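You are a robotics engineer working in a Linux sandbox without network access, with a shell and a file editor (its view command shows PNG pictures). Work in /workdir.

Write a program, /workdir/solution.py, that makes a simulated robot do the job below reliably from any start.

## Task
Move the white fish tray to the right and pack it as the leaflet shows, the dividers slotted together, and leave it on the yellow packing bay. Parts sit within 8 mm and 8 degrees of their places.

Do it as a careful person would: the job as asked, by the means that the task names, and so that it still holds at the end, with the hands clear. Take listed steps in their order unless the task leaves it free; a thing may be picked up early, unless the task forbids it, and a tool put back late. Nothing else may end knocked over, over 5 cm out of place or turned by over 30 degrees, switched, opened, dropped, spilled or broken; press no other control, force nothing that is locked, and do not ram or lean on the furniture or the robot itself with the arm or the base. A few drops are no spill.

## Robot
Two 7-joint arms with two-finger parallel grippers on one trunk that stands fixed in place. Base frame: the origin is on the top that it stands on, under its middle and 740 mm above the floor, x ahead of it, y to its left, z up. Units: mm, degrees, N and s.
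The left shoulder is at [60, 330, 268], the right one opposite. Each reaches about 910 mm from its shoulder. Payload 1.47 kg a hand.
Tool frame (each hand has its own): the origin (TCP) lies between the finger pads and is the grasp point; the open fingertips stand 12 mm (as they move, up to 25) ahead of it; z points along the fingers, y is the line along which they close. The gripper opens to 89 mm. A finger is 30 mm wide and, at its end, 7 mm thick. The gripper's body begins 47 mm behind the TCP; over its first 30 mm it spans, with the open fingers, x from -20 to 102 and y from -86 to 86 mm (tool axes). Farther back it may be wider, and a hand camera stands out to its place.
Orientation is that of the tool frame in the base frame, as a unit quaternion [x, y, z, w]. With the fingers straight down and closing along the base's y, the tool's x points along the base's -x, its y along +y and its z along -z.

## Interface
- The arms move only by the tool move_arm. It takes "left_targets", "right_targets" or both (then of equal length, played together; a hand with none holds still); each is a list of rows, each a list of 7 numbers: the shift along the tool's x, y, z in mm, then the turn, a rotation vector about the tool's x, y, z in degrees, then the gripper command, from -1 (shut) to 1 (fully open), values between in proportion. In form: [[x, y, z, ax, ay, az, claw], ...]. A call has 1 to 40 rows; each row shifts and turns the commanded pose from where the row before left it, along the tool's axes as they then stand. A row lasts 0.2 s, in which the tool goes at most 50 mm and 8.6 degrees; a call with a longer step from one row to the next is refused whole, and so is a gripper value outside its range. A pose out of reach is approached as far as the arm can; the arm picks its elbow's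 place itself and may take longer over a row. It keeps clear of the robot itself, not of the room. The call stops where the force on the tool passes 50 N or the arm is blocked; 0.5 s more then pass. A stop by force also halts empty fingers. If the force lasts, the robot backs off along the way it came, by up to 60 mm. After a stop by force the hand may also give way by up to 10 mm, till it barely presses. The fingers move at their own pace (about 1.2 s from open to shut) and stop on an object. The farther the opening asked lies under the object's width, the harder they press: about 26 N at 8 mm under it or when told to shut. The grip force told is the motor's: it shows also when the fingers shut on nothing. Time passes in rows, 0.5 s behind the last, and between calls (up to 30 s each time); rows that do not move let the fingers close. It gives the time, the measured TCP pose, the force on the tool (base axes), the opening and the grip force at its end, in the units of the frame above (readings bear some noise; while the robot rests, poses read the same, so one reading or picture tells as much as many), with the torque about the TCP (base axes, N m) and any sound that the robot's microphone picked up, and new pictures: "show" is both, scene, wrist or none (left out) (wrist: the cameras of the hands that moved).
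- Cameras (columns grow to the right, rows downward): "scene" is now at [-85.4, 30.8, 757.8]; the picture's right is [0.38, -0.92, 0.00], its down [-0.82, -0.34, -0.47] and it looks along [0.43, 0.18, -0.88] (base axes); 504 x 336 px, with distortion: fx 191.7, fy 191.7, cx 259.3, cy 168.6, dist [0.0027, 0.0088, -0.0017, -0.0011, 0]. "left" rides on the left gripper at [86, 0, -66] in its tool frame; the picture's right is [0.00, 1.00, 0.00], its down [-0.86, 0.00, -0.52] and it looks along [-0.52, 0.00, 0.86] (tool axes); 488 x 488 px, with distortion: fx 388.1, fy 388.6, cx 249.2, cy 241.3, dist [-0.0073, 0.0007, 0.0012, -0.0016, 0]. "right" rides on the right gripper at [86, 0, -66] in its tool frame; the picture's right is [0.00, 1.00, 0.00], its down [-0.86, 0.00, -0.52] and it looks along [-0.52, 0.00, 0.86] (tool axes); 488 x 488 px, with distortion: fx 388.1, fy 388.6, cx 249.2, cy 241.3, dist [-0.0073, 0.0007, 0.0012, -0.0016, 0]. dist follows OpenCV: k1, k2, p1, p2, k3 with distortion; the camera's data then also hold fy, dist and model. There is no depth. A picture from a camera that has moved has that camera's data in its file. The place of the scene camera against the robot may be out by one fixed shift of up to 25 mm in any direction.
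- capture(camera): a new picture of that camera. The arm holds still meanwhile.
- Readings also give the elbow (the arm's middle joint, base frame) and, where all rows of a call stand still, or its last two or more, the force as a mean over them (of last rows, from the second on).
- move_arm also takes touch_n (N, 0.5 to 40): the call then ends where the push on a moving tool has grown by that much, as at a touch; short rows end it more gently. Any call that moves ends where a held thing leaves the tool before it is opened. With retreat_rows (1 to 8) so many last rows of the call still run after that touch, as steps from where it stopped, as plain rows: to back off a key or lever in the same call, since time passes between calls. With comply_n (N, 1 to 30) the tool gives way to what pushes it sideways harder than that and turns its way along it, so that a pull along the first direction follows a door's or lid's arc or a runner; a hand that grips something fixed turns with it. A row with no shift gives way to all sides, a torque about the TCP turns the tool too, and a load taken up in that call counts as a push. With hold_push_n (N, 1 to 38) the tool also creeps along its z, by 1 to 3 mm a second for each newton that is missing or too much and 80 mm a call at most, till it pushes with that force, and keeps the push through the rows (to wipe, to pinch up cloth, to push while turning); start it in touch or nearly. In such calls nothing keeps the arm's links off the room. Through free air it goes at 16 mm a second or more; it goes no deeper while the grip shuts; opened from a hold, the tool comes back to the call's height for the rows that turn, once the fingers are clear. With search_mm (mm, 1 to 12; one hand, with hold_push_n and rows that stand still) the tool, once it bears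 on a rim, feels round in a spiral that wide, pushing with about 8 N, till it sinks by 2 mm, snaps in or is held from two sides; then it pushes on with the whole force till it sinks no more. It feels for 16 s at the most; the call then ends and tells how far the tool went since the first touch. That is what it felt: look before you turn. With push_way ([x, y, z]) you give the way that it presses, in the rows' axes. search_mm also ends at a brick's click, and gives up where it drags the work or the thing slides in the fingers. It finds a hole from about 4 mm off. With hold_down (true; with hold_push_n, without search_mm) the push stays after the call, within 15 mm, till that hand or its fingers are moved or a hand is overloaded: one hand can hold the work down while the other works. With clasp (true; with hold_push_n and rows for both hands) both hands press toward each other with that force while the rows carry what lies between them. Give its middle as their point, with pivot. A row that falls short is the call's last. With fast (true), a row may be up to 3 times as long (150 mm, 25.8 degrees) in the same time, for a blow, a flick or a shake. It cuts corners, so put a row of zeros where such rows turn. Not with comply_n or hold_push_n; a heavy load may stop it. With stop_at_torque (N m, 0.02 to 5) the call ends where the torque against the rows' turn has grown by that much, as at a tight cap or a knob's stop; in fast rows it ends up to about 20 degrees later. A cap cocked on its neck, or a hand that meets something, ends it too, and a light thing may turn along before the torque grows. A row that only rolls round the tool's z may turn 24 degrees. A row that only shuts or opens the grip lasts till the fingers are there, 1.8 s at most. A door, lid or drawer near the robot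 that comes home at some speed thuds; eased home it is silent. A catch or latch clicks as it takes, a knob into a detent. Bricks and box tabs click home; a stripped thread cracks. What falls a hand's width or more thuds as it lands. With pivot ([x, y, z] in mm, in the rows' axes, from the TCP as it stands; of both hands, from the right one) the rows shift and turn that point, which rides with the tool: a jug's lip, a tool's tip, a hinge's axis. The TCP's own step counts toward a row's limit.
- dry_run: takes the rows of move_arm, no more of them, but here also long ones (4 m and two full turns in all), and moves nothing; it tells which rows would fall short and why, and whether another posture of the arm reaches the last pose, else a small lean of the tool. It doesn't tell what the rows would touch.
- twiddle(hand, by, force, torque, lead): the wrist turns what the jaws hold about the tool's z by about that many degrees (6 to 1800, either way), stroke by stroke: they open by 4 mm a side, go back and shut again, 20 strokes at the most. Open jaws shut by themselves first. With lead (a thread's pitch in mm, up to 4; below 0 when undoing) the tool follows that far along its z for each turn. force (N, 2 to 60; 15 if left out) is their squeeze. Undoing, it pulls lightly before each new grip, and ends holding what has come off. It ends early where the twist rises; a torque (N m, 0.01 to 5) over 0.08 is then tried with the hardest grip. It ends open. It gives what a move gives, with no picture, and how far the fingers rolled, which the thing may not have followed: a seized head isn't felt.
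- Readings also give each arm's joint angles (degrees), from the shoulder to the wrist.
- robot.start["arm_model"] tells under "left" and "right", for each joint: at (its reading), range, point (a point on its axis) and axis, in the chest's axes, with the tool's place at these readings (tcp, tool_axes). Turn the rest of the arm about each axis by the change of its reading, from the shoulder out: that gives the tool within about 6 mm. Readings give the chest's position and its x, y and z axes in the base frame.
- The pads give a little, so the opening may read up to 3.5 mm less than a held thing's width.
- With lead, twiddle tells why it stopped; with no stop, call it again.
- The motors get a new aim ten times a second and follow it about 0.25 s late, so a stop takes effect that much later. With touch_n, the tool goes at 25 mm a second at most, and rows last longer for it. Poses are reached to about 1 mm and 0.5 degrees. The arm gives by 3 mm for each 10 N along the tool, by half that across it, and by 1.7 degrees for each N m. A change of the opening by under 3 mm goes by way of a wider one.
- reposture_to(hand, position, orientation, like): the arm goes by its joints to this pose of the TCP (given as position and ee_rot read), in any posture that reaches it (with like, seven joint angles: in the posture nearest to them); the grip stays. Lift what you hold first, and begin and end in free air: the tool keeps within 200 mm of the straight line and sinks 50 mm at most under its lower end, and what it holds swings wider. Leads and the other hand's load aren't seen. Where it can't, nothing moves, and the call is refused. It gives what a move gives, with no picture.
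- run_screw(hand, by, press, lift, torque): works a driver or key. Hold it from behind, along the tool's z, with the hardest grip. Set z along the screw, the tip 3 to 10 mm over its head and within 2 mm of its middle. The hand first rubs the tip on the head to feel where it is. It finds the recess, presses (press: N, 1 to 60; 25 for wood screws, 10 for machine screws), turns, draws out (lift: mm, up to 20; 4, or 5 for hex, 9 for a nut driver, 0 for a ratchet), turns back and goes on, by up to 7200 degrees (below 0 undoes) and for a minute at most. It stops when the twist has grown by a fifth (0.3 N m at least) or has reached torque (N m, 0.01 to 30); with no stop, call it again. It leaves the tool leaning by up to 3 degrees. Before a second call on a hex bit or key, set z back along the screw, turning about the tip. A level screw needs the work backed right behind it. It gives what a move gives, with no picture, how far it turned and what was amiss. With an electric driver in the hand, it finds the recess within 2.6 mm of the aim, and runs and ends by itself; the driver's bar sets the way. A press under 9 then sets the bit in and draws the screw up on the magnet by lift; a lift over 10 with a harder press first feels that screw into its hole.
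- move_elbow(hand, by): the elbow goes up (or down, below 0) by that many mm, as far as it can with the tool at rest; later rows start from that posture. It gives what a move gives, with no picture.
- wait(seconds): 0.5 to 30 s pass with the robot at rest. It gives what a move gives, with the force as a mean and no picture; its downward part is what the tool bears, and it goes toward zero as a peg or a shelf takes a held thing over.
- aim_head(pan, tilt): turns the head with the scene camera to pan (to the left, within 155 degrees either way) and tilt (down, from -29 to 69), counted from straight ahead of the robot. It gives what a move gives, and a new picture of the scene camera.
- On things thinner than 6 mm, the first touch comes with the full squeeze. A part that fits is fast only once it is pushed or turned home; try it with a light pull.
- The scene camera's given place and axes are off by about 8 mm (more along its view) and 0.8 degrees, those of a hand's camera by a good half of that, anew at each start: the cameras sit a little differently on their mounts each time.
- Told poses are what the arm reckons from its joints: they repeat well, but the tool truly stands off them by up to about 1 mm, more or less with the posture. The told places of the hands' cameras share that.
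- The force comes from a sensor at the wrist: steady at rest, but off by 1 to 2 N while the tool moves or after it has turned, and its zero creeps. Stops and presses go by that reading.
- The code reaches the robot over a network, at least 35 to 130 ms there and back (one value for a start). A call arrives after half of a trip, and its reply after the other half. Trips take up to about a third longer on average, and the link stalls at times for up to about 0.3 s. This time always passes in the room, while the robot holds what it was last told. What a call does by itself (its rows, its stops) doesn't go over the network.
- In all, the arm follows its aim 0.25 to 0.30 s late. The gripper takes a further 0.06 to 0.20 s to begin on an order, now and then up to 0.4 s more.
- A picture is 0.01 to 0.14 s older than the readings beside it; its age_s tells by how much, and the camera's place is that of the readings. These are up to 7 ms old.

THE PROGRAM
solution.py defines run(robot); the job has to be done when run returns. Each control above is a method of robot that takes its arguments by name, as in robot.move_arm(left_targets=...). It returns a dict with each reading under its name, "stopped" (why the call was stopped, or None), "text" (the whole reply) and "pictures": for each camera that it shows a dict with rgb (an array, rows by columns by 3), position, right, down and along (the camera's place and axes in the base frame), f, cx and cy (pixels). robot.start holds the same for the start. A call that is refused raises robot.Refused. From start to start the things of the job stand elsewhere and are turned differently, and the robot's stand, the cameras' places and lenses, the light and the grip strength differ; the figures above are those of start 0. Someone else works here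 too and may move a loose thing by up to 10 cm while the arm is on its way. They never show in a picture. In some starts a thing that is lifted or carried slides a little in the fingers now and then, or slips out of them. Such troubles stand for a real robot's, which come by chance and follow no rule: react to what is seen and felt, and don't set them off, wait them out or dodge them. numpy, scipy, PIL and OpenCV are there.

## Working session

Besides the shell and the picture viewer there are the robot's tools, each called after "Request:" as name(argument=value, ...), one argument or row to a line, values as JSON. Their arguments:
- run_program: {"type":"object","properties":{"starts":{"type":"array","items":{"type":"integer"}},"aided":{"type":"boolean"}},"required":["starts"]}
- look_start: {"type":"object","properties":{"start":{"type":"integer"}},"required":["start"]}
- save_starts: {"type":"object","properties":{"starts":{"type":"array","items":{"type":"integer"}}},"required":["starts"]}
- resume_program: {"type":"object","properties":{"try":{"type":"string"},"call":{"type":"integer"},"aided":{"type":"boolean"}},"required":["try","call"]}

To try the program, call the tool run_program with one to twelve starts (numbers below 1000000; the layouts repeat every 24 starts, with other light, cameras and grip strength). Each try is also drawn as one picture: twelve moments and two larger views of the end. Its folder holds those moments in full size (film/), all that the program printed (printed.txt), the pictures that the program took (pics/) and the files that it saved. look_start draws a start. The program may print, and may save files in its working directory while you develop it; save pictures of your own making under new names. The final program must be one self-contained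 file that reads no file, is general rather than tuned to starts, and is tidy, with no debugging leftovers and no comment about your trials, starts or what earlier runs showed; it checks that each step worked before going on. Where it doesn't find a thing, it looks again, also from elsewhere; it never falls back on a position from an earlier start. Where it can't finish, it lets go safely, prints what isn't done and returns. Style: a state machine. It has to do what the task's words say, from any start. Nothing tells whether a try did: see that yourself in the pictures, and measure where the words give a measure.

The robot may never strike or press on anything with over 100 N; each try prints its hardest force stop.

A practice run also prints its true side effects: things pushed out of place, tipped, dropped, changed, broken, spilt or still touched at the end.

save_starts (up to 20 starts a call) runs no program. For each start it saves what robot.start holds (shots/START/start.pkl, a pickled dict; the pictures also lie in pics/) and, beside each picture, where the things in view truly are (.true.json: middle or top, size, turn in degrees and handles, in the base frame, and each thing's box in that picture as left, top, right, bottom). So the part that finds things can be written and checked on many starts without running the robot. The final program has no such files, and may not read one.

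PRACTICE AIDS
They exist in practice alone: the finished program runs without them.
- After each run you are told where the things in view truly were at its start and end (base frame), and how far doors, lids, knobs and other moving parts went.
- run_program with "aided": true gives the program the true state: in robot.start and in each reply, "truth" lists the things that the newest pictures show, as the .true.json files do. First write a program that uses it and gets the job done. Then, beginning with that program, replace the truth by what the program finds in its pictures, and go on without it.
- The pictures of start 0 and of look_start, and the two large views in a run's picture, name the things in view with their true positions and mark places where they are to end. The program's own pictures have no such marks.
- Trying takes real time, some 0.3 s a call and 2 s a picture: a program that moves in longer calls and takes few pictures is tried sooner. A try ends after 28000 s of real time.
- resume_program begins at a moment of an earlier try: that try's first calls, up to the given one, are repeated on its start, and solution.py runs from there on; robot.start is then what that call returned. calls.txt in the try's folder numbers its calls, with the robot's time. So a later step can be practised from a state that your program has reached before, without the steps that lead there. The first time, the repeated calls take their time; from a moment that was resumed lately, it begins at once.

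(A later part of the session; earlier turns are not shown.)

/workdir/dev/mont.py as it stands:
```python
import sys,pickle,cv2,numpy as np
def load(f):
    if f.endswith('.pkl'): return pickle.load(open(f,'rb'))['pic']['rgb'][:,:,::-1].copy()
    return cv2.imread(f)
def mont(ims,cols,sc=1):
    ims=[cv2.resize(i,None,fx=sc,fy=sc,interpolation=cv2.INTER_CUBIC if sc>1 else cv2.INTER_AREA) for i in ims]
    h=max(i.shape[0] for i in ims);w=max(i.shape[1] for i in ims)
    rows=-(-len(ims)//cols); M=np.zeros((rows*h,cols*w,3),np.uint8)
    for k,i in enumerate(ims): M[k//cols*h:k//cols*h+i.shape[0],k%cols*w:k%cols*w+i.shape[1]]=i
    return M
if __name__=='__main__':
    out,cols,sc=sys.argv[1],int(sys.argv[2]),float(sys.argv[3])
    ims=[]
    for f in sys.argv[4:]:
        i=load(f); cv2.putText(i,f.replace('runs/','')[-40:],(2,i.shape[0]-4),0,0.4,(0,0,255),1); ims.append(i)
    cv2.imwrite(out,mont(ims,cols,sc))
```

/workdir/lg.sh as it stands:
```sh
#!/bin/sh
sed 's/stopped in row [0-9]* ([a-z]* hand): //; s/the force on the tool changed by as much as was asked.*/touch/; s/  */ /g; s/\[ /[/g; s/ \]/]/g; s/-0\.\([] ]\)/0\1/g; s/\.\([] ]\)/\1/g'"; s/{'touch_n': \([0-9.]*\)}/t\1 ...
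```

```bash
cd /workdir && ./lg.sh 015_start5 | head -150; ls runs/015_start5 | head -80
```

```text
STATE prepare step 0 cpu 1
 #1 move l 6 1.8 [68.3 730 400 180 0 0] F [0.1 0.1 0] w 88.8 0.1 j [-86 -14 -3 103 -1 91 92] 
 #2 move r 4 3.3 [457.1 69.4 330.1 180 0 0] F [-0.1 0.1 -0.1] w 88.8 0.2 j [41 18 5 78 -2 85 -134] 
 #3 repo l 0 6.7 [400.4 559.5 380.1 0 9.9 0] F [0 -1.6 -1.7] w 88.8 0.0 j [-34 -19 -3 114 5 78 -37] 
 #4 repo r 0 10.2 [380.4 -300.4 330 -0.1 0 0.1] F [0.3 0 -0.1] w 88.8 0.0 j [4 -31 1 128 1 82 5] 
STATE find_bay step 0 cpu 1
 #5 move l 9 12.8 [381.8 249.8 418.3 0.1 20.3 0.1] F [0.1 -1.7 -1.9] w 88.8 0.1 j [-22 -48 22 127 18 78 -4] 
 #6 snap001_left_find_bay.pkl
 TRUE white fish tray [336 -58 55 16 0]
 TRUE long divider [385 471 41 0 0]
 TRUE short divider [385 505 41 0 0]
 TRUE short divider [385 539 41 0 0]
 TRUE salmon portion [515 614 15 3 0]
 TRUE small ice pack [528 722 12 -25 0]
 TRUE salmon portion [233 610 15 0 0]
 #7 move l 13 16.6 [372.4 400.6 276 85.1 -0.2 0] F [-0.2 -0.9 -1.1] w 88.8 0.2 j [-54 -38 32 137 20 78 53] 
 #8 snap002_left_find_bay.pkl
 TRUE leaflet [40 638 133 94 0]
 #9 move l 7 19.0 [568.1 416.2 190.4 60 9.9 0.4] F [0.2 -1.4 -1.3] w 88.8 0.1 j [-58 11 54 116 -22 54 68] 
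 #10 snap003_left_find_bay.pkl
 #11 move l 15 22.8 [575.9 370.1 191.1 -40 10 0.2] F [0 -1.2 -1.4] w 88.8 0.1 j [-78 23 77 117 -20 51 -31] 
 #12 snap004_left_find_bay.pkl
 TRUE cod portion [361 602 15 0 0]
 #13 move l 9 25.4 [371.3 160 276.8 -85 0.3 0.3] F [0 -1.1 -1.2] w 88.8 0.1 j [-100 34 139 132 -22 76 -35] 
 #14 snap005_left_find_bay.pkl
 TRUE cod portion [372 726 15 -9 0]
 TRUE small ice pack [230 731 12 -10 0]
 fit packing bay [365.5 274.1 0 0.1 0 0] step [3.5 -5.9 0 0 0 0.1] match 0.97 view 0.66 ERR [0.5 -0.9 0 0.1]
 mount [-1.86, -3.06, -3.36, 0.11, 0.72, 0.02]
 fit long divider [385.7 472.1 1.6 0.1 0 0] step [-3.9 2 -1.4 0 0 0.1] match 0.89 view 0.80 ERR [0.7 1.1 -4.4 0.1]
STATE inspect step 0 cpu 2
 #15 move l 13 30.0 [393.8 54.2 419.6 0 21.7 0] F [0.1 -1.4 -1.3] w 88.8 0.1 j [-99 22 155 110 -28 79 59] 
 #16 snap006_left_inspect.pkl
 fit fish tray [336.2 -59.3 0 16 0 0] step [2.3 0 0 0 0 -2] match 0.94 view 0.85 ERR [0.2 -1.3 0 0]
STATE move_tray step 0 cpu 3
 #17 move l 9 32.9 [378.7 44.3 432.2 60.1 15.1 -0.1] F [0.8 -0.8 -1.2] w 88.8 0.1 j [-97 3 149 87 -16 102 110] 
 #18 move r 8 35.2 [369.9 -179.1 144.4 16.1 0 -0.2] F [0.2 -0.5 -0.2] w 50.0 0.0 j [13 -18 13 149 5 48 6] 
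 #19 move r 1 36.0 [371.5 -180.3 144.8 16.1 0 0.3] F [0.4 -0.5 -0.2] w 50.0 0.0 j [13 -18 12 149 5 48 5] 
 #20 move r 1 36.9 [370.6 -179.1 145.7 16 0 -0.2] F [0.3 -0.6 -0.5] w 50.0 0.1 j [13 -18 13 149 5 48 6] 
 #21 snap007_left_move_tray.pkl
 fit fish tray [335.7 -59.4 0 16 0 0] step [-0.6 0 0 0 0 0] match 0.96 view 0.95 ERR [-0.3 -1.4 0 0]
 #22 move r 20 t4.0 41.8 [370.3 -179.1 87.8 16 0 -0.2] F [-0.1 0.1 -0.1] w 50.0 0.1 j [12 -10 14 153 4 36 7] 
 #23 snap008_left_move_tray.pkl
 fit fish tray [335.6 -59.4 0 16 0 0] step [0 0 0 0 0 0] match 0.93 view 0.95 ERR [-0.4 -1.4 0 0]
 #24 move r 2 43.4 [370.2 -179.1 87.6 16 0 -0.2] F [0.1 0 0.1] w 30.0 0.0 j [12 -10 14 153 4 36 7] 
 #25 move r 2 44.9 [370.2 -179.1 87.7 16.1 0 -0.2] F [0 0 0.3] w 23.5 8.0 j [12 -10 14 153 4 36 7] 
 #26 move r 9 47.4 [373.8 -120.1 87.6 0 -0.3 0.2] F [0.2 -0.1 0] w 23.5 7.6 j [14 -4 20 147 2 37 32] 
 #27 move l 9 49.8 [407.3 346.7 433.5 59.9 15.1 -0.2] F [0 -1.5 -1.3] w 88.8 0.0 j [-108 41 144 109 -40 106 92] 
 #28 move r 22 54.9 [373.6 133.7 87.9 0 0.1 0.1] F [0 0.6 0.1] w 23.5 7.8 j [35 28 24 106 -15 49 66] 
 #29 snap009_left_move_tray.pkl
 TRUE white fish tray [374 259 55 0 0]
 fit fish tray [373.6 256.5 0 0.1 0 0] step [-0.2 -2.4 0 0 0 0.1] match 0.68 view 0.98 ERR [-0.4 -2.5 0 0.1]
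 #30 move r 7 t4.0 57.2 [365.5 152.4 88.7 -0.1 0.3 -0.1] F [0 0.7 -0.1] w 23.5 7.5 j [37 30 23 102 -16 50 68] 
 #31 snap010_left_move_tray.pkl
 TRUE white fish tray [366 278 55 0 0]
 fit fish tray [365.4 274.8 0 0 0 0] step [-0.9 -2.4 0 0 0 0.1] match 0.85 view 0.97 ERR [-0.6 -3.2 0 0]
 #32 move r 2 58.8 [365.4 151.9 88.4 0 0.3 -0.1] F [0.2 -0.2 0.1] w 49.7 0.0 j [37 30 23 102 -16 50 68] 
 #33 move r 6 60.7 [365.1 151.2 200.2 0 0.3 -0.1] F [0.1 0 0.2] w 49.7 0.1 j [36 22 26 95 -11 65 65] 
 #34 move r 10 63.4 [496.5 27.9 348.9 -62.1 -22.1 0.1] F [-0.5 0.2 0.2] w 88.3 0.1 j [18 16 15 81 18 82 92] 
 #35 snap011_right_move_tray.pkl
STATE inspect step 0 cpu 3
 #36 move l 9 66.0 [393.2 274.6 419.4 -0.1 21.6 0.1] F [0.3 -1.4 -1.9] w 88.8 0.0 j [-95 61 148 124 -48 98 53] 
 #37 snap012_left_inspect.pkl
 fit fish tray [366 276.1 0 0 0 0] step [0.6 1.3 0 0 0 0] match 0.90 view 1.00 ERR [0 -0.9 0 0]
 #38 snap013_right_inspect.pkl
 fit fish tray [366 276.1 0 0 0 0] step [0 0 0 0 0 0] match 0.82 view 1.00 ERR [0 -0.9 0 0]
 mount [-0.62, -6.71, -0.73, -1.01, -0.31, 0.26]
 fit long divider [366 276.1 21 0 0 0] step [0 0 0 0 0 0] match 0.00 view 1.00 ERR [-19 -194.9 15 0]
STATE find_part step 0 cpu 3
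 #39 repo l 0 70.8 [380 464.6 381.2 -0.1 25.9 -0.1] F [0.2 -1.5 -1.6] w 88.8 0.0 j [-27 -44 -2 137 12 65 -32] 
 #40 snap014_left_find_part.pkl
 fit long divider [385.2 470.4 4.5 0.1 0 0] step [3.9 -1.7 1.5 0 0 0.1] match 0.99 view 1.00 ERR [0.2 -0.6 -1.5 0.1]
 fit long divider [628.5 470.5 2.2 -0.1 0 0] step [-8.8 -1.6 -0.8 0 0 -0.1] match 0.55 view 0.53 ERR [243.5 -0.5 -3.8 -0.1]
 fit long divider [161.4 470.5 2.7 -0.1 0 0] step [36.1 -1.6 -0.3 0 0 -0.1] match 0.55 view 0.59 ERR [-223.6 -0.5 -3.3 -0.1]
 fit long divider [628.5 470.4 2.1 -0.1 0 0] step [-3.3 18 -0.9 0 0 7.9] match 0.56 view 0.52 ERR [243.5 -0.6 -3.9 -0.1]
STATE pick step 0 cpu 4
 #41 move l 7 73.7 [385.3 470 178.9 0.1 -0.1 0.2] F [0.1 -1.3 -1.9] w 17.6 0.1 j [-28 -19 5 145 2 54 -25] 
 #42 snap015_left_pick.pkl
 fit long divider [384.5 470.2 4.5 0.1 0 0] step [-0.7 -0.2 0 0 0 0] match 0.99 view 0.75 ERR [-0.5 -0.8 -1.5 0.1]
 #43 move l 4 75.3 [384.8 470.4 114.1 0.1 0.1 -0.5] F [0.1 -1.2 -1.5] w 17.6 0.0 j [-28 -12 5 150 2 42 -25] 
 #44 move l 12 t4.0 78.4 [385.1 470.1 78.7 0.1 -0.1 0.1] F [-0.1 -0.1 0] w 17.6 0.1 j [-28 -6 5 152 1 34 -24] 
 #45 move l 2 80.0 [385.3 470.2 78.8 0.1 0.2 0.2] F [0.1 0.3 0.3] w 4.1 25.3 j [-28 -6 5 152 1 34 -24] 
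 #46 move l 4 81.5 [384.6 470.2 104.1 0.1 0.2 0.2] F [0 0 -0.1] w 4.1 26.2 j [-28 -10 5 151 1 39 -24] 
 #47 move l 6 83.4 [385.5 469.2 204.2 0.1 0.1 0.2] F [0.2 -0.2 -0.2] w 4.1 25.8 j [-29 -21 6 142 2 59 -25] 
STATE slot_in step 0 cpu 4
 #48 move l 9 85.8 [366.9 276 198.8 20.3 0.4 0.3] F [0 0.1 -0.2] w 4.1 25.5 j [-18 -33 26 149 16 62 17] 
 #49 snap016_right_slot_in.pkl
 TRUE long divider [367 276 161 20 0]
 fit fish tray [366 276.1 0 0 0 0] step [0 0 0 0 0 0] match 0.64 view 1.00 ERR [0 -0.9 0 0]
 fit long divider [366.9 275.6 125.1 20.5 0.2 0.7] step [0.5 -0.7 0.6 0.7 -0.1 0.2] match 0.86 view 1.00 ERR [-0.1 -0.8 -0.9 0.5]
 #50 move l 3 87.4 [366.9 276 190.7 10.1 0 0.3] F [-0.1 -0.2 -0.1] w 4.1 25.2 j [-18 -32 26 150 15 61 7] 
 #51 move l 1 88.2 [366.6 276.4 188.8 10.1 -0.1 0.4] F [-0.1 -0.1 -0.1] w 4.1 25.8 j [-18 -32 26 150 15 60 7] 
 #52 move l 1 89.1 [366.3 275 190 10.1 0 0.3] F [-0.1 0 -0.1] w 4.1 25.5 j [-17 -32 26 150 15 60 7] 
 #53 move l 11 t4.0 91.9 [365.9 276.8 174.6 10.1 0.4 -0.2] F [-0.1 -0.2 0] w 4.1 25.8 j [-17 -32 26 153 16 57 7] 
 #54 move l 11 t4.0 94.8 [366.2 275.3 174.6 -0.1 0.2 0.3] F [0.2 -0.1 -0.4] w 4.1 25.5 j [-15 -31 24 152 14 57 -2] 
 #55 move l 1 95.7 [367.1 276.7 174.7 -0.1 0.2 0.3] F [0.1 0.1 -0.2] w 4.1 26.0 j [-15 -31 24 152 14 57 -2] 
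 #56 move l 1 96.5 [366.9 275.6 174.9 0.3 -0.2 0.1] F [0 0.1 -0.2] w 4.1 26.1 j [-15 -30 24 152 14 57 -1] 
 #57 move l 40 t5 105.2 [366.3 274.9 94.8 -0.1 0.2 0.3] F [0.3 0.1 -0.4] w 4.1 25.3 j [-16 -19 28 159 14 39 0] 
 #58 move l 3 t5 106.4 [366.4 275.1 93.5 -0.1 0.2 0.3] F [-0.1 0.1 0.5] w 4.1 25.9 j [-16 -19 28 159 14 39 0] STOP touch
 #59 move l 2 t5 107.7 [366.8 275.8 93.7 -0.1 0.2 0.3] F [0.1 0.2 0.9] w 4.1 25.4 j [-16 -19 28 159 14 38 0] STOP touch
 #60 move l 2 109.2 [365.9 275.4 93.7 -0.1 0.5 -0.2] F [0 -0.2 0.1] w 24.0 0.1 j [-15 -19 27 160 14 38 -1] 
 #61 move l 4 110.6 [366.2 275.6 123.5 -0.1 0.5 -0.2] F [0.1 0 -0.1] w 24.0 0.0 j [-14 -24 26 157 15 45 -1] 
 #62 move l 4 112.1 [366.3 275.1 200.2 -0.1 0.5 -0.2] F [0.1 0.1 0] w 24.0 0.0 j [-14 -33 22 150 13 62 -2] 
STATE inspect step 0 cpu 4
 #63 move l 7 114.2 [394.1 275.1 420 0 21.9 0.1] F [0.1 -0.3 -0.2] w 88.8 0.1 j [-14 -45 15 128 12 74 -2] 
 #64 snap017_left_inspect.pkl
 TRUE long divider [366 315 23 0 90]
 fit fish tray [366 276.3 0 0 0 0] step [0 0.2 0 0 0 0] match 0.90 view 1.00 ERR [0 -0.7 0 0]
 #65 snap018_right_inspect.pkl
 fit fish tray [366 276.3 0 0 0 0] step [0 0 0 0 0 0] match 0.82 view 1.00 ERR [0 -0.7 0 0]
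 mount [-0.73, -6.31, -0.63, -0.98, -0.31, 0.26]
 fit long divider [365.9 291 10.9 0 0 8.7] step [-0.1 14.7 -10.1 8.7 0 0] match 0.62 view 1.00 ERR [0 -29.3 22.5 0]
 fit short divider [424.4 276.4 21 90 0 0] step [0 0 0 0 0 0] match 0.00 view 1.00 ERR [39.4 -228.6 15 -90]
STATE find_part step 1 cpu 5
 #66 repo l 0 116.3 [379.7 464 380.8 -0.1 25.9 -0.1] F [0 -0.5 0.2] w 88.8 0.1 j [-27 -44 -3 137 12 65 -32] 
 #67 snap019_left_find_part.pkl
 fit short divider [385.3 538.8 3.6 0.1 0 0] step [1.5 0.2 0.6 0 0 0.1] match 0.85 view 1.00 ERR [0.3 -0.2 -2.4 0.1]
 fit short divider [385.2 504.4 4.9 0 0 0] step [1.4 -2.2 1.9 0 0 0] match 0.96 view 1.00 ERR [0.2 -0.6 -1.1 0]
 fit short divider [545.4 402.7 3.1 15.2 0 0] step [-10.9 -15.5 0.1 0 0 13.2] match 0.10 view 0.92 ERR [160.4 -102.3 -2.9 15.2]
 fit short divider [552.2 460.3 3.6 -27.8 0 0] step [8.6 1.6 0.6 0 0 -1.8] match 0.08 view 0.91 ERR [167.2 -44.7 -2.4 -27.8]
STATE pick step 1 cpu 5
 #68 move l 7 119.1 [408.4 504.6 179.6 0 0 0.1] F [-0.2 0 -0.1] w 18.1 0.1 j [-28 -12 2 138 0 54 -27] 
 #69 snap020_left_pick.pkl
 fit short divider [385 504.3 5.4 0.1 0 0] step [-0.2 -0.1 0.4 0 0 0.1] match 0.97 view 1.00 ERR [0 -0.7 -0.6 0.1]
 #70 move l 4 120.8 [407.9 503.9 114.8 0.1 0.1 0.1] F [0.1 0 0.1] w 18.1 0.0 j [-28 -5 1 143 0 42 -27] 
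 #71 move l 12 t4.0 123.8 [407.9 504.2 79.4 0.1 0.1 0.1] F [-0.3 0 -0.1] w 18.1 0.0 j [-28 0 1 145 0 35 -26] 
 #72 move l 2 125.5 [408.1 504.4 79.6 0 -0.3 0] F [0 0.6 0] w 4.1 26.0 j [-28 0 1 144 0 36 -26] 
 #73 move l 4 127.0 [408.2 504.2 104.8 0.1 -0.3 -0.1] F [-0.1 -0.1 -0.2] w 4.1 25.6 j [-28 -4 1 143 0 40 -26] 
 #74 move l 5 128.6 [407.2 503.9 204.7 0.1 -0.1 0] F [-0.1 0.1 -0.1] w 4.1 25.5 j [-27 -14 1 136 0 58 -27] 
STATE slot_in step 1 cpu 6
 #75 move l 11 131.5 [388.2 285 199.3 20 -0.6 -0.2] F [0 0 -0.5] w 4.1 25.7 j [-18 -28 24 146 13 61 17] 
 #76 snap021_right_slot_in.pkl
 TRUE short divider [366 277 161 20 0]
 fit fish tray [366 276.4 0 0 0 0] step [0 0.1 0 0 0 0] match 0.68 view 1.00 ERR [0 -0.6 0 0]
 fit short divider [365.8 276.2 124.6 20.1 0.1 0] step [-0.5 -0.3 -0.6 0.3 -0.3 0] match 0.80 view 1.00 ERR [-0.2 -0.8 -1.4 0.1]
 #77 move l 11 134.6 [431.7 299.8 191.7 74.6 -0.5 -0.3] F [0 0.3 0.5] w 4.1 25.5 j [-33 -20 35 140 14 58 68] 
 #78 move l 1 135.5 [429.9 299.3 190.2 75 -0.6 -0.1] F [0.1 0.2 0.3] w 4.1 26.4 j [-32 -20 35 140 14 58 68] 
 #79 move l 10 t4.0 138.2 [431.1 299.8 174.8 75 -0.8 0.1] F [0.1 0.1 0] w 4.1 25.7 j [-33 -18 36 141 14 55 68] 
 #80 move l 15 t4.0 141.9 [425.3 300.4 177.2 89.7 -0.4 0.2] F [0 0.2 -0.2] w 4.1 25.4 j [-34 -20 37 142 15 56 82] 
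 #81 move l 1 142.7 [424 301.2 175.1 90.2 -0.7 -0.4] F [-0.2 0.1 -0.1] w 4.1 26.1 j [-34 -21 37 143 16 55 82] 
 #82 move l 40 t5 151.5 [424.7 300.1 98.9 90.2 -0.8 0] F [-0.2 0 0.9] w 4.1 25.9 j [-36 -9 41 148 11 39 86] STOP touch
 #83 move l 5 t5 152.9 [424.8 300.1 98.9 90.2 -0.8 0.2] F [-0.2 -0.2 1] w 4.1 26.3 j [-36 -9 41 148 11 39 86] STOP touch
SETBACK the short divider does not go home
STATE recover step 1 cpu 6
 #84 move l 2 153.9 [424.8 300.1 98.9 90.2 -0.8 0] F [-0.1 0 0.8] w 4.1 26.2 j [-36 -9 41 148 11 39 86] 
 #85 move l 6 155.8 [424.2 299.9 199.1 90.2 -1 0] F [-0.1 0.1 -0.3] w 4.1 25.6 j [-33 -22 34 140 16 60 82] 
STATE slot_in step 1 cpu 6
 #86 move l 12 158.9 [389.3 284.9 199.8 20 -0.8 0.1] F [-0.2 -0.5 -0.6] w 4.1 25.8 j [-16 -27 22 145 11 61 18] 
 #87 snap022_right_slot_in.pkl
 fit fish tray [366.1 276.4 0 0 0 0] step [0 0 0 0 0 0] match 0.68 view 1.00 ERR [0.1 -0.6 0 0]
calls.txt
film
film.png
log.txt
pics
printed.txt
snap001_left_find_bay.pkl
snap002_left_find_bay.pkl
snap003_left_find_bay.pkl
snap004_left_find_bay.pkl
snap005_left_find_bay.pkl
snap006_left_inspect.pkl
snap007_left_move_tray.pkl
snap008_left_move_tray.pkl
snap009_left_move_tray.pkl
snap010_left_move_tray.pkl
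snap011_right_move_tray.pkl
snap012_left_inspect.pkl
snap013_right_inspect.pkl
snap014_left_find_part.pkl
snap015_left_pick.pkl
snap016_right_slot_in.pkl
snap017_left_inspect.pkl
snap018_right_inspect.pkl
snap019_left_find_part.pkl
snap020_left_pick.pkl
snap021_right_slot_in.pkl
snap022_right_slot_in.pkl
snap023_left_inspect.pkl
snap024_right_inspect.pkl
snap025_left_find_part.pkl
snap026_left_pick.pkl
snap027_right_slot_in.pkl
snap028_right_slot_in.pkl
snap029_left_inspect.pkl
snap030_right_inspect.pkl
snap031_left_find_part.pkl
snap032_left_pick.pkl
snap033_right_slot_in.pkl
snap034_left_inspect.pkl
snap035_right_inspect.pkl
snap036_left_find_part.pkl
snap037_left_pick.pkl
snap038_right_slot_in.pkl
snap039_right_slot_in.pkl
snap040_left_inspect.pkl
snap041_right_inspect.pkl
snap042_left_find_part.pkl
snap043_left_pick.pkl
snap044_right_lay_in.pkl
snap045_left_lay_in.pkl
snap046_left_inspect.pkl
snap047_right_inspect.pkl
snap048_left_find_part.pkl
snap049_left_pick.pkl
snap050_right_lay_in.pkl
snap051_left_lay_in.pkl
snap052_left_inspect.pkl
snap053_right_inspect.pkl
snap054_left_find_part.pkl
snap055_left_pick.pkl
snap056_right_lay_in.pkl
snap057_left_lay_in.pkl
snap058_left_inspect.pkl
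snap059_right_inspect.pkl
snap060_left_find_part.pkl
snap061_left_pick.pkl
snap062_right_lay_in.pkl
snap063_left_lay_in.pkl
snap064_left_inspect.pkl
snap065_right_inspect.pkl
snap066_left_find_part.pkl
snap067_left_pick.pkl
snap068_right_lay_in.pkl
snap069_left_lay_in.pkl
snap070_left_inspect.pkl
snap071_right_inspect.pkl
snap072_left_find_part.pkl
snap073_left_pick.pkl
snap074_right_lay_in.pkl
```

```bash
cd /workdir && python3 dev/mont.py /tmp/m.png 3 1 runs/015_start5/snap016*.pkl runs/015_start5/snap017*.pkl runs/015_start5/snap018*.pkl; cat runs/015_start5/printed.txt | head -40; sed -n 55,66p runs/015_start5/calls.txt | cut -c1-400; cat dev/judge.py; python3 dev/judge.py 015
```

```text
slot_in: the short divider does not go home
slot_in: the short divider does not go home
slot_in: the short divider does not go home
slot_in: the short divider does not go home
slot_in: the short divider does not go home
55 95.7 s move_arm
56 96.5 s move_arm
57 105.2 s move_arm
58 106.4 s move_arm
59 107.7 s move_arm
60 109.2 s move_arm
61 110.6 s move_arm
62 112.1 s move_arm
63 114.2 s move_arm
64 114.3 s capture
65 114.5 s capture
66 116.3 s reposture_to
import sys,glob,pickle,re,numpy as np
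sys.path[:0]=['/workdir/src']
from a_vision import place
GOAL={'long':[(0,0,56,0)],'short':[(58.4,0,56,90),(-58.4,0,56,90)],'ice':[(0,56.5,33,0),(0,-56.5,33,0)],'salmon':[(116.7,-56.5,36,0),(-116.7,56.5,36,0)],'cod':[(116.7,56.5,36,0),(-116.7,-56.5,36,0)]}
def judge(things):
    t=[t for t in things if 'tray' in t['name']][0]; T=place(*t['centre'][:2],0,(t['yaw']+90)%180-90); out=[]
    for n,gs in GOAL.items():
        for g in gs:
            c=[(np.linalg.norm(T.inverse()(x['centre'])-g[:3]),max(abs((x['yaw']-T.yaw-g[3]+90)%180-90),x.get('tilt',0))) for x in things if n in x['name']]
            out.append((n,)+min(c,default=(999,0)))
    d=max(o[1] for o in out); a=max(o[2] for o in out)
    return ('OK  ' if d<8 and a<8 else 'FAIL')+f' tray {t["centre"][:2]} {T.yaw:.0f} worst {d:.1f} mm {a:.0f} deg '+' '.join(f'{o[0]}:{o[1]:.0f}/{o[2]:.0f}' for o in out if o[1]>4 or o[2]>4)
if __name__=='__main__':
    for r in sorted(glob.glob(f'/workdir/runs/{sys.argv[1]}_start*'),key=lambda r:int(r.split('start')[-1])):
        f=sorted(glob.glob(r+'/snap*left_inspect.pkl'))
        print(r.split('/')[-1],judge(pickle.load(open(f[-1],'rb'))['truth']) if f else None,'|',open(r+'/printed.txt').read().replace('\n','; ')[:250])
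015_start1 OK   tray [343.0, 277.0] 0 worst 1.4 mm 1 deg  | slot_in: the short divider does not go home; 
015_start2 OK   tray [366.0, 227.0] 0 worst 1.8 mm 2 deg  | 
015_start3 OK   tray [342.0, 278.0] 0 worst 2.5 mm 1 deg  | 
015_start4 OK   tray [343.0, 276.0] 0 worst 3.4 mm 1 deg  | pick: the fingers met something beside the long divider; 
015_start5 FAIL tray [366.0, 277.0] 0 worst 50.3 mm 90 deg long:50/90 short:4/2 short:4/2 ice:4/0 salmon:4/1 cod:4/0 | slot_in: the short divider does not go home; slot_in: the short divider does not go home; slot_in: the short divider does not go home; slot_in: the short divider does not go home; slot_in: the short divider does not go home; 
015_start6 OK   tray [341.0, 276.0] 0 worst 1.6 mm 1 deg  | pick: the fingers met something beside the long divider; 
015_start8 OK   tray [365.0, 226.0] 0 worst 1.7 mm 1 deg  | 
015_start14 OK   tray [365.0, 226.0] 0 worst 2.1 mm 2 deg  | pick: stopped in row 6 (left hand): the held thing left the tool; the commanded pose is now the measured one; 
```

View /tmp/m.png

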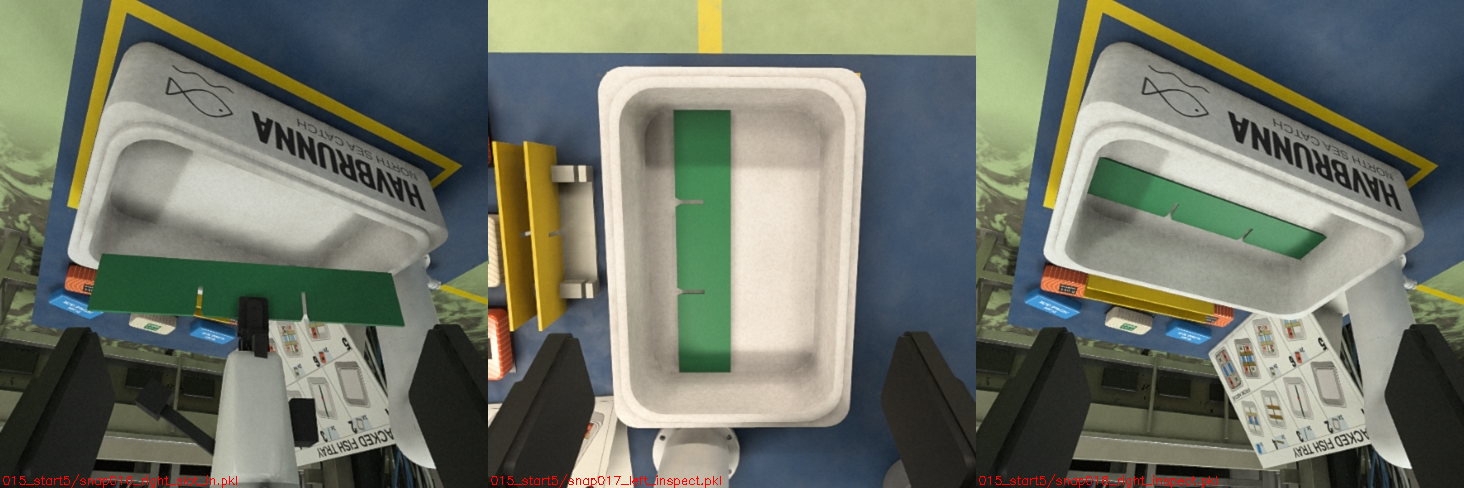

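```bash
cd /workdir && for s in 1; do echo == $s; ./lg.sh 015_start$s | sed 's/ j \[[^]]*\]//' | grep -B22 -A22 SETBACK; done; for s in 4 6 14; do echo == $s; ./lg.sh 015_start$s | sed 's/ j \[[^]]*\]//' | grep -B9 -A3 SETBACK; ./lg.sh 015_start$s | grep -E "TRUE (white|long)|fit long" | head -12; done
```

```text
== 1
STATE pick step 1 cpu 5
 #63 move l 7 110.4 [357.1 504.8 179.5 0.1 -0.5 0] F [0.1 0.6 0.7] w 18.2 0.0 
 #64 snap020_left_pick.pkl
 fit short divider [333.9 505.3 5.2 0 0 0] step [-0.8 -0.3 0.3 0 0 0] match 0.96 view 1.00 ERR [-1.1 0.3 -0.8 0]
 #65 move l 4 112.0 [356.5 505.5 114.7 0.1 0 0.1] F [0.3 0.4 -0.1] w 17.5 0.0 
 #66 move l 12 t4.0 115.0 [357 505.7 79.4 0.1 0.1 0.1] F [0.1 0 0.1] w 17.5 0.1 
 #67 move l 2 116.7 [356.8 505.8 79.3 0.1 0.3 -0.3] F [-0.1 0 0] w 4.0 25.8 
 #68 move l 4 118.1 [356.6 505.6 103.9 0.1 0.3 -0.3] F [0 0.2 -0.7] w 4.0 26.1 
 #69 move l 6 119.9 [357 505.4 204.2 0.1 0.3 -0.3] F [-0.6 0.1 0.1] w 4.0 26.0 
STATE slot_in step 1 cpu 5
 #70 move l 11 122.7 [363.1 284 198.3 19.9 0.3 -0.2] F [-0.2 0.1 -0.3] w 4.0 25.9 
 #71 snap021_right_slot_in.pkl
 TRUE short divider [343 277 160 20 0]
 fit fish tray [342.2 276.4 0 0 0 0] step [-0.1 0 0 0 0 0] match 0.69 view 1.00 ERR [-0.8 -0.6 0 0]
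 fit short divider [341.8 276.5 124.4 19.9 0.4 0.1] step [0.3 0.4 0.2 0 -0.4 0.1] match 0.74 view 1.00 ERR [-1.4 -0.7 -0.6 -0.1]
 #72 move l 11 125.8 [405.5 299.6 189.6 75 0.1 -0.2] F [1.7 1.7 0.2] w 4.0 25.0 
 #73 move l 1 126.7 [405.9 298.5 189.5 75 -0.3 -0.5] F [1.9 1.9 -0.3] w 4.0 25.7 
 #74 move l 10 t4.0 129.3 [406 298.4 175.1 75.1 0 -0.2] F [-0.2 -0.4 0.1] w 4.0 25.7 
 #75 move l 15 t4.0 132.9 [400.5 299.6 174.4 90.2 0.2 -0.2] F [0.9 0.8 -0.2] w 4.0 26.5 
 #76 move l 1 133.7 [399.5 299.4 175.1 90.2 -0.2 -0.4] F [0.9 1.1 0.4] w 4.0 25.5 
 #77 move l 40 t5 142.7 [401.9 298.3 98.1 90 -0.9 -0.2] F [-0.5 -0.3 1] w 4.0 26.0 STOP touch
 #78 move l 6 t5 144.1 [401.1 298.5 97.9 90.2 -0.4 -0.6] F [-0.1 -0.5 1.1] w 4.0 25.3 STOP touch
SETBACK the short divider does not go home
STATE recover step 1 cpu 5
 #79 move l 2 145.1 [401 298.9 98.7 90 -0.2 -0.8] F [0 -0.7 1.7] w 4.0 25.7 
 #80 move l 6 146.9 [400.7 298.3 199.8 90.2 0.2 -0.6] F [-0.1 0.4 -0.1] w 4.0 25.4 
STATE slot_in step 1 cpu 5
 #81 move l 12 149.9 [364 284.6 197.9 20.3 -0.1 -0.3] F [-2 -2 -0.4] w 4.0 25.9 
 #82 snap022_right_slot_in.pkl
 TRUE long divider [343 278 56 0 0]
 TRUE short divider [343 277 156 20 0]
 fit fish tray [342.2 276.4 0 0 0 0] step [0 0.1 0 0 0 0] match 0.68 view 1.00 ERR [-0.8 -0.6 0 0]
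 fit short divider [342.7 276.7 119.9 20.3 0.6 -0.1] step [0.4 0.4 -4.2 -0.1 -0.6 0.1] match 0.75 view 1.00 ERR [-0.6 -0.4 -1.1 0.3]
 #83 move l 11 153.0 [406.1 299.5 193.7 75.2 -0.8 -0.4] F [-0.8 -1 -0.5] w 4.0 26.0 
 #84 move l 10 t4.0 155.6 [406.1 299.6 178.4 75.1 -0.7 -0.5] F [0.2 -0.1 -0.3] w 4.0 25.8 
 #85 move l 16 t4.0 159.4 [399.7 299.8 178.6 90 -0.7 -0.1] F [0.2 1 0.1] w 4.0 25.2 
 #86 move l 1 160.3 [400.6 300.3 178.6 89.8 -0.7 -0.1] F [0.1 0.8 0.3] w 4.0 25.5 
 #87 move l 40 t5 168.9 [400.7 299.6 99.1 90.5 -0.5 -0.6] F [0.6 0 -0.2] w 4.0 25.8 
 #88 move l 2 t5 170.1 [401 299.9 97.8 90.5 -0.5 -0.6] F [-0.1 0 0.8] w 4.0 26.0 STOP touch
 #89 move l 3 t5 171.4 [401.2 299.9 97.8 90.4 -0.5 -0.5] F [-0.2 -0.3 0.5] w 4.0 25.7 STOP touch
 #90 move l 2 172.8 [401.2 299.9 97.7 90.4 -0.5 -0.5] F [0 0.1 -0.1] w 24.1 0.2 
 #91 move l 4 174.2 [400.8 299.1 127.5 90.4 -0.5 -0.6] F [-0.6 -0.5 0.2] w 24.1 0.1 
 #92 move l 4 175.7 [401 299.4 200.6 90.4 -0.5 -0.6] F [-0.3 0 0] w 24.1 0.0 
STATE inspect step 1 cpu 5
 #93 move l 14 179.1 [369.8 277.1 419.6 -0.3 21.9 -0.2] F [-1.3 -3.5 -0.4] w 88.8 0.1 
== 4
 fit long divider [596.3 454.4 1.6 0.4 0 0] step [-12.5 -16.1 -1.4 0 0 -7.6] match 0.57 view 0.45 ERR [255.3 2.4 1.6 -0.6]
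STATE pick step 0 cpu 4
 #40 move l 7 65.1 [339.3 450.6 174.7 1.1 -0.2 -0.5] F [0.5 0 0.3] w 18.0 0.0 
 #41 snap015_left_pick.pkl
 TRUE leaflet [2 664 133 97 0]
 fit long divider [339.8 451.5 -0.5 1.2 0 0] step [-0.7 0.4 -0.1 0 0 0] match 0.93 view 0.61 ERR [-1.2 -0.5 -0.5 0.2]
 #42 move l 4 66.7 [340.2 451.6 109 1.3 -0.3 0.2] F [0.5 -0.1 0.3] w 18.0 0.1 
 #43 move l 12 t4.0 70.0 [340.2 452 75.5 1.3 0.5 -0.1] F [-0.5 0.4 0.7] w 18.0 0.1 STOP touch
 #44 move l 2 t4.0 71.6 [339.9 451.7 75.4 1.1 -0.2 0] F [-0.3 0.2 1.1] w 18.0 0.0 STOP touch
SETBACK the fingers met something beside the long divider
STATE recover step 0 cpu 4
 #45 move l 2 73.0 [339.9 451.7 75.5 1.1 -0.2 0] F [0 0.3 0.3] w 26.0 0.1 
 #46 move l 7 75.0 [338.6 452.3 199.3 1.3 0.2 0.2] F [0 -0.1 -0.4] w 26.0 0.1 
 TRUE white fish tray [335 68 55 -2 0]
 TRUE long divider [341 452 35 1 0]
 fit long divider [398.1 453.3 -1.9 1.2 0 0] step [-24.8 4.2 -4.9 0 0 -0.8] match 0.71 view 0.90 ERR [57.1 1.3 -1.9 0.2]
 TRUE white fish tray [349 249 55 0 0]
 TRUE white fish tray [343 267 55 0 0]
 fit long divider [342.3 265.5 21 0.1 0 0] step [0 0 0 0 0 0] match 0.00 view 1.00 ERR [1.3 -186.5 21 -0.9]
 fit long divider [340.5 451.2 -0.4 1.2 0 0] step [-2 -0.8 -3.4 0 0 -0.8] match 0.99 view 1.00 ERR [-0.5 -0.8 -0.4 0.2]
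 fit long divider [115.7 445.1 1.5 1.8 0 0] step [29.3 -3 -1.5 0 0 1.8] match 0.54 view 0.62 ERR [-225.3 -6.9 1.5 0.8]
 fit long divider [580 454.6 1.2 0.6 0 0] step [-18.5 2.6 -1.8 0 0 0.6] match 0.61 view 0.49 ERR [239 2.6 1.2 -0.4]
 fit long divider [596.3 454.4 1.6 0.4 0 0] step [-12.5 -16.1 -1.4 0 0 -7.6] match 0.57 view 0.45 ERR [255.3 2.4 1.6 -0.6]
 fit long divider [339.8 451.5 -0.5 1.2 0 0] step [-0.7 0.4 -0.1 0 0 0] match 0.93 view 0.61 ERR [-1.2 -0.5 -0.5 0.2]
 TRUE white fish tray [343 264 55 0 0]
== 6
 fit long divider [564.5 465 1.6 3 0 0] step [-11.7 -3.9 -1.4 0 0 -1] match 0.47 view 0.55 ERR [231.5 16 1.6 -1]
 fit long divider [137.7 434.2 1.3 5.1 0 0] step [9.1 15 -1.7 0 0 -6.9] match 0.53 view 0.68 ERR [-195.3 -14.8 1.3 1.1]
STATE pick step 0 cpu 4
 #41 move l 7 67.5 [333.4 451.1 173.5 4.2 0 0.2] F [-1.3 0.1 1.6] w 17.8 0.0 
 #42 snap015_left_pick.pkl
 fit long divider [332.6 450.5 -1.8 4.4 0 0] step [-0.7 -0.1 -0.4 0 0 0] match 0.97 view 0.65 ERR [-0.4 1.5 -1.8 0.4]
 #43 move l 4 69.1 [332.8 450.6 107.3 4.4 0 0.2] F [-1.3 0 1.3] w 17.8 0.0 
 #44 move l 12 t4.0 72.3 [333 450.8 74.8 4.4 0.2 -0.2] F [0 0.3 0.2] w 17.8 0.0 STOP touch
 #45 move l 2 t4.0 73.8 [333.2 451.2 74.6 4.4 0.2 -0.2] F [-0.4 0.7 2.3] w 17.8 0.0 STOP touch
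SETBACK the fingers met something beside the long divider
STATE recover step 0 cpu 4
 #46 move l 2 75.0 [333.2 451.1 74.6 4.4 0.2 -0.2] F [0.1 0.3 0.1] w 25.5 0.1 
 #47 move l 7 77.0 [333.3 450 199.8 4.4 0.2 -0.2] F [-0.1 0.2 -0.4] w 25.5 0.0 
 TRUE white fish tray [272 78 55 4 0]
 TRUE long divider [333 449 35 4 0]
 fit long divider [333.4 450.5 -1.8 4.3 0 0] step [-26.7 5.7 -4.8 0 0 -1.7] match 0.90 view 0.82 ERR [0.4 1.5 -1.8 0.3]
 TRUE white fish tray [350 247 56 0 0]
 TRUE white fish tray [341 263 56 0 0]
 fit long divider [341.5 263.3 21 0.3 0 0] step [0 0 0 0 0 0] match 0.00 view 1.00 ERR [8.5 -185.7 21 -3.7]
 fit long divider [333.3 450.7 -1.4 4.3 0 0] step [13.4 0.1 -4.4 0 0 0.3] match 0.70 view 1.00 ERR [0.3 1.7 -1.4 0.3]
 fit long divider [564.5 465 1.6 3 0 0] step [-11.7 -3.9 -1.4 0 0 -1] match 0.47 view 0.55 ERR [231.5 16 1.6 -1]
 fit long divider [137.7 434.2 1.3 5.1 0 0] step [9.1 15 -1.7 0 0 -6.9] match 0.53 view 0.68 ERR [-195.3 -14.8 1.3 1.1]
 fit long divider [332.6 450.5 -1.8 4.4 0 0] step [-0.7 -0.1 -0.4 0 0 0] match 0.97 view 0.65 ERR [-0.4 1.5 -1.8 0.4]
 TRUE white fish tray [341 261 55 0 0]
 fit long divider [341.8 261.5 21 0.2 0 0] step [0 0 0 0 0 0] match 0.00 view 1.00 ERR [8.8 -187.5 21 -3.8]
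== 14
STATE pick step 4 cpu 8
 #136 move l 10 251.1 [249.2 644.2 101.3 -6.2 -0.1 -0.3] F [-0.2 0.2 -0.1] w 67.9 0.0 
 #137 snap037_left_pick.pkl
 fit ice pack [249 643 0 -6.1 0 0] step [-0.1 -0.5 0 0 0 0] match 0.95 view 1.00 ERR [1 -1 0 -0.1]
 #138 move l 2 253.0 [249.5 642.8 65.6 -6.3 0.1 0.3] F [-0.1 0.2 0] w 67.9 0.0 
 #139 move l 12 t4.0 256.1 [249.7 643.3 31.3 -5.7 0 0.2] F [0.1 -0.1 -0.1] w 67.9 0.1 
 #140 move l 2 258.1 [249.7 643.3 31.4 -5.8 0 0.1] F [0.1 0 0.1] w 53.9 27.2 
 #141 move l 4 259.6 [249.1 642.9 56.3 -5.7 0 0.2] F [0 0 -1.3] w 53.9 27.3 
 #142 move l 6 261.6 [250.2 644.3 154.7 -5.7 0.2 0.4] F [0.1 0 0.1] w 47.3 0.0 STOP the held thing left the tool; the commanded pose is now the measured one 
SETBACK the held thing left the tool; the commanded pose is now the measured one
STATE recover step 4 cpu 8
 #143 move l 2 262.6 [249.8 643.9 154.3 -5.7 0.2 0.4] F [0.1 0 0] w 47.3 0.0 
 #144 move l 2 263.8 [249.8 643.9 154.3 -5.7 0.2 0.4] F [0 0 0] w 55.1 0.1 
 TRUE white fish tray [320 -47 55 -19 0]
 TRUE long divider [385 421 41 0 0]
 fit long divider [386.3 420.8 4.2 0 0 0] step [0.1 0.4 1.2 0 0 0] match 0.88 view 1.00 ERR [1.3 -0.2 -1.8 0]
 TRUE white fish tray [372 210 56 0 0]
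 TRUE white fish tray [365 226 56 0 0]
 fit long divider [365.4 225.2 21 0.2 0 0] step [0 0 0 0 0 0] match 0.00 view 1.00 ERR [-19.6 -195.8 15 0.2]
 fit long divider [386.4 420.2 4.9 0 0 0] step [-4 1.8 1.9 0 0 0] match 1.00 view 1.00 ERR [1.4 -0.8 -1.1 0]
 fit long divider [624.5 420.3 1.5 0 0 0] step [-21.8 1.9 -1.5 0 0 0] match 0.55 view 0.53 ERR [239.5 -0.7 -4.5 0]
 fit long divider [176 420.6 1.6 -0.2 0 0] step [41.6 2.2 -1.4 0 0 -0.2] match 0.62 view 0.63 ERR [-209 -0.4 -4.4 -0.2]
 fit long divider [626.3 420.2 1.6 -0.1 0 0] step [-6.5 -17.5 -1.4 0 0 -8.1] match 0.56 view 0.53 ERR [241.3 -0.8 -4.4 -0.1]
 fit long divider [385.4 420.2 4.5 0 0 0] step [-1 0 -0.4 0 0 0] match 0.97 view 0.74 ERR [0.4 -0.8 -1.5 0]
 TRUE long divider [364 224 150 20 0]
```

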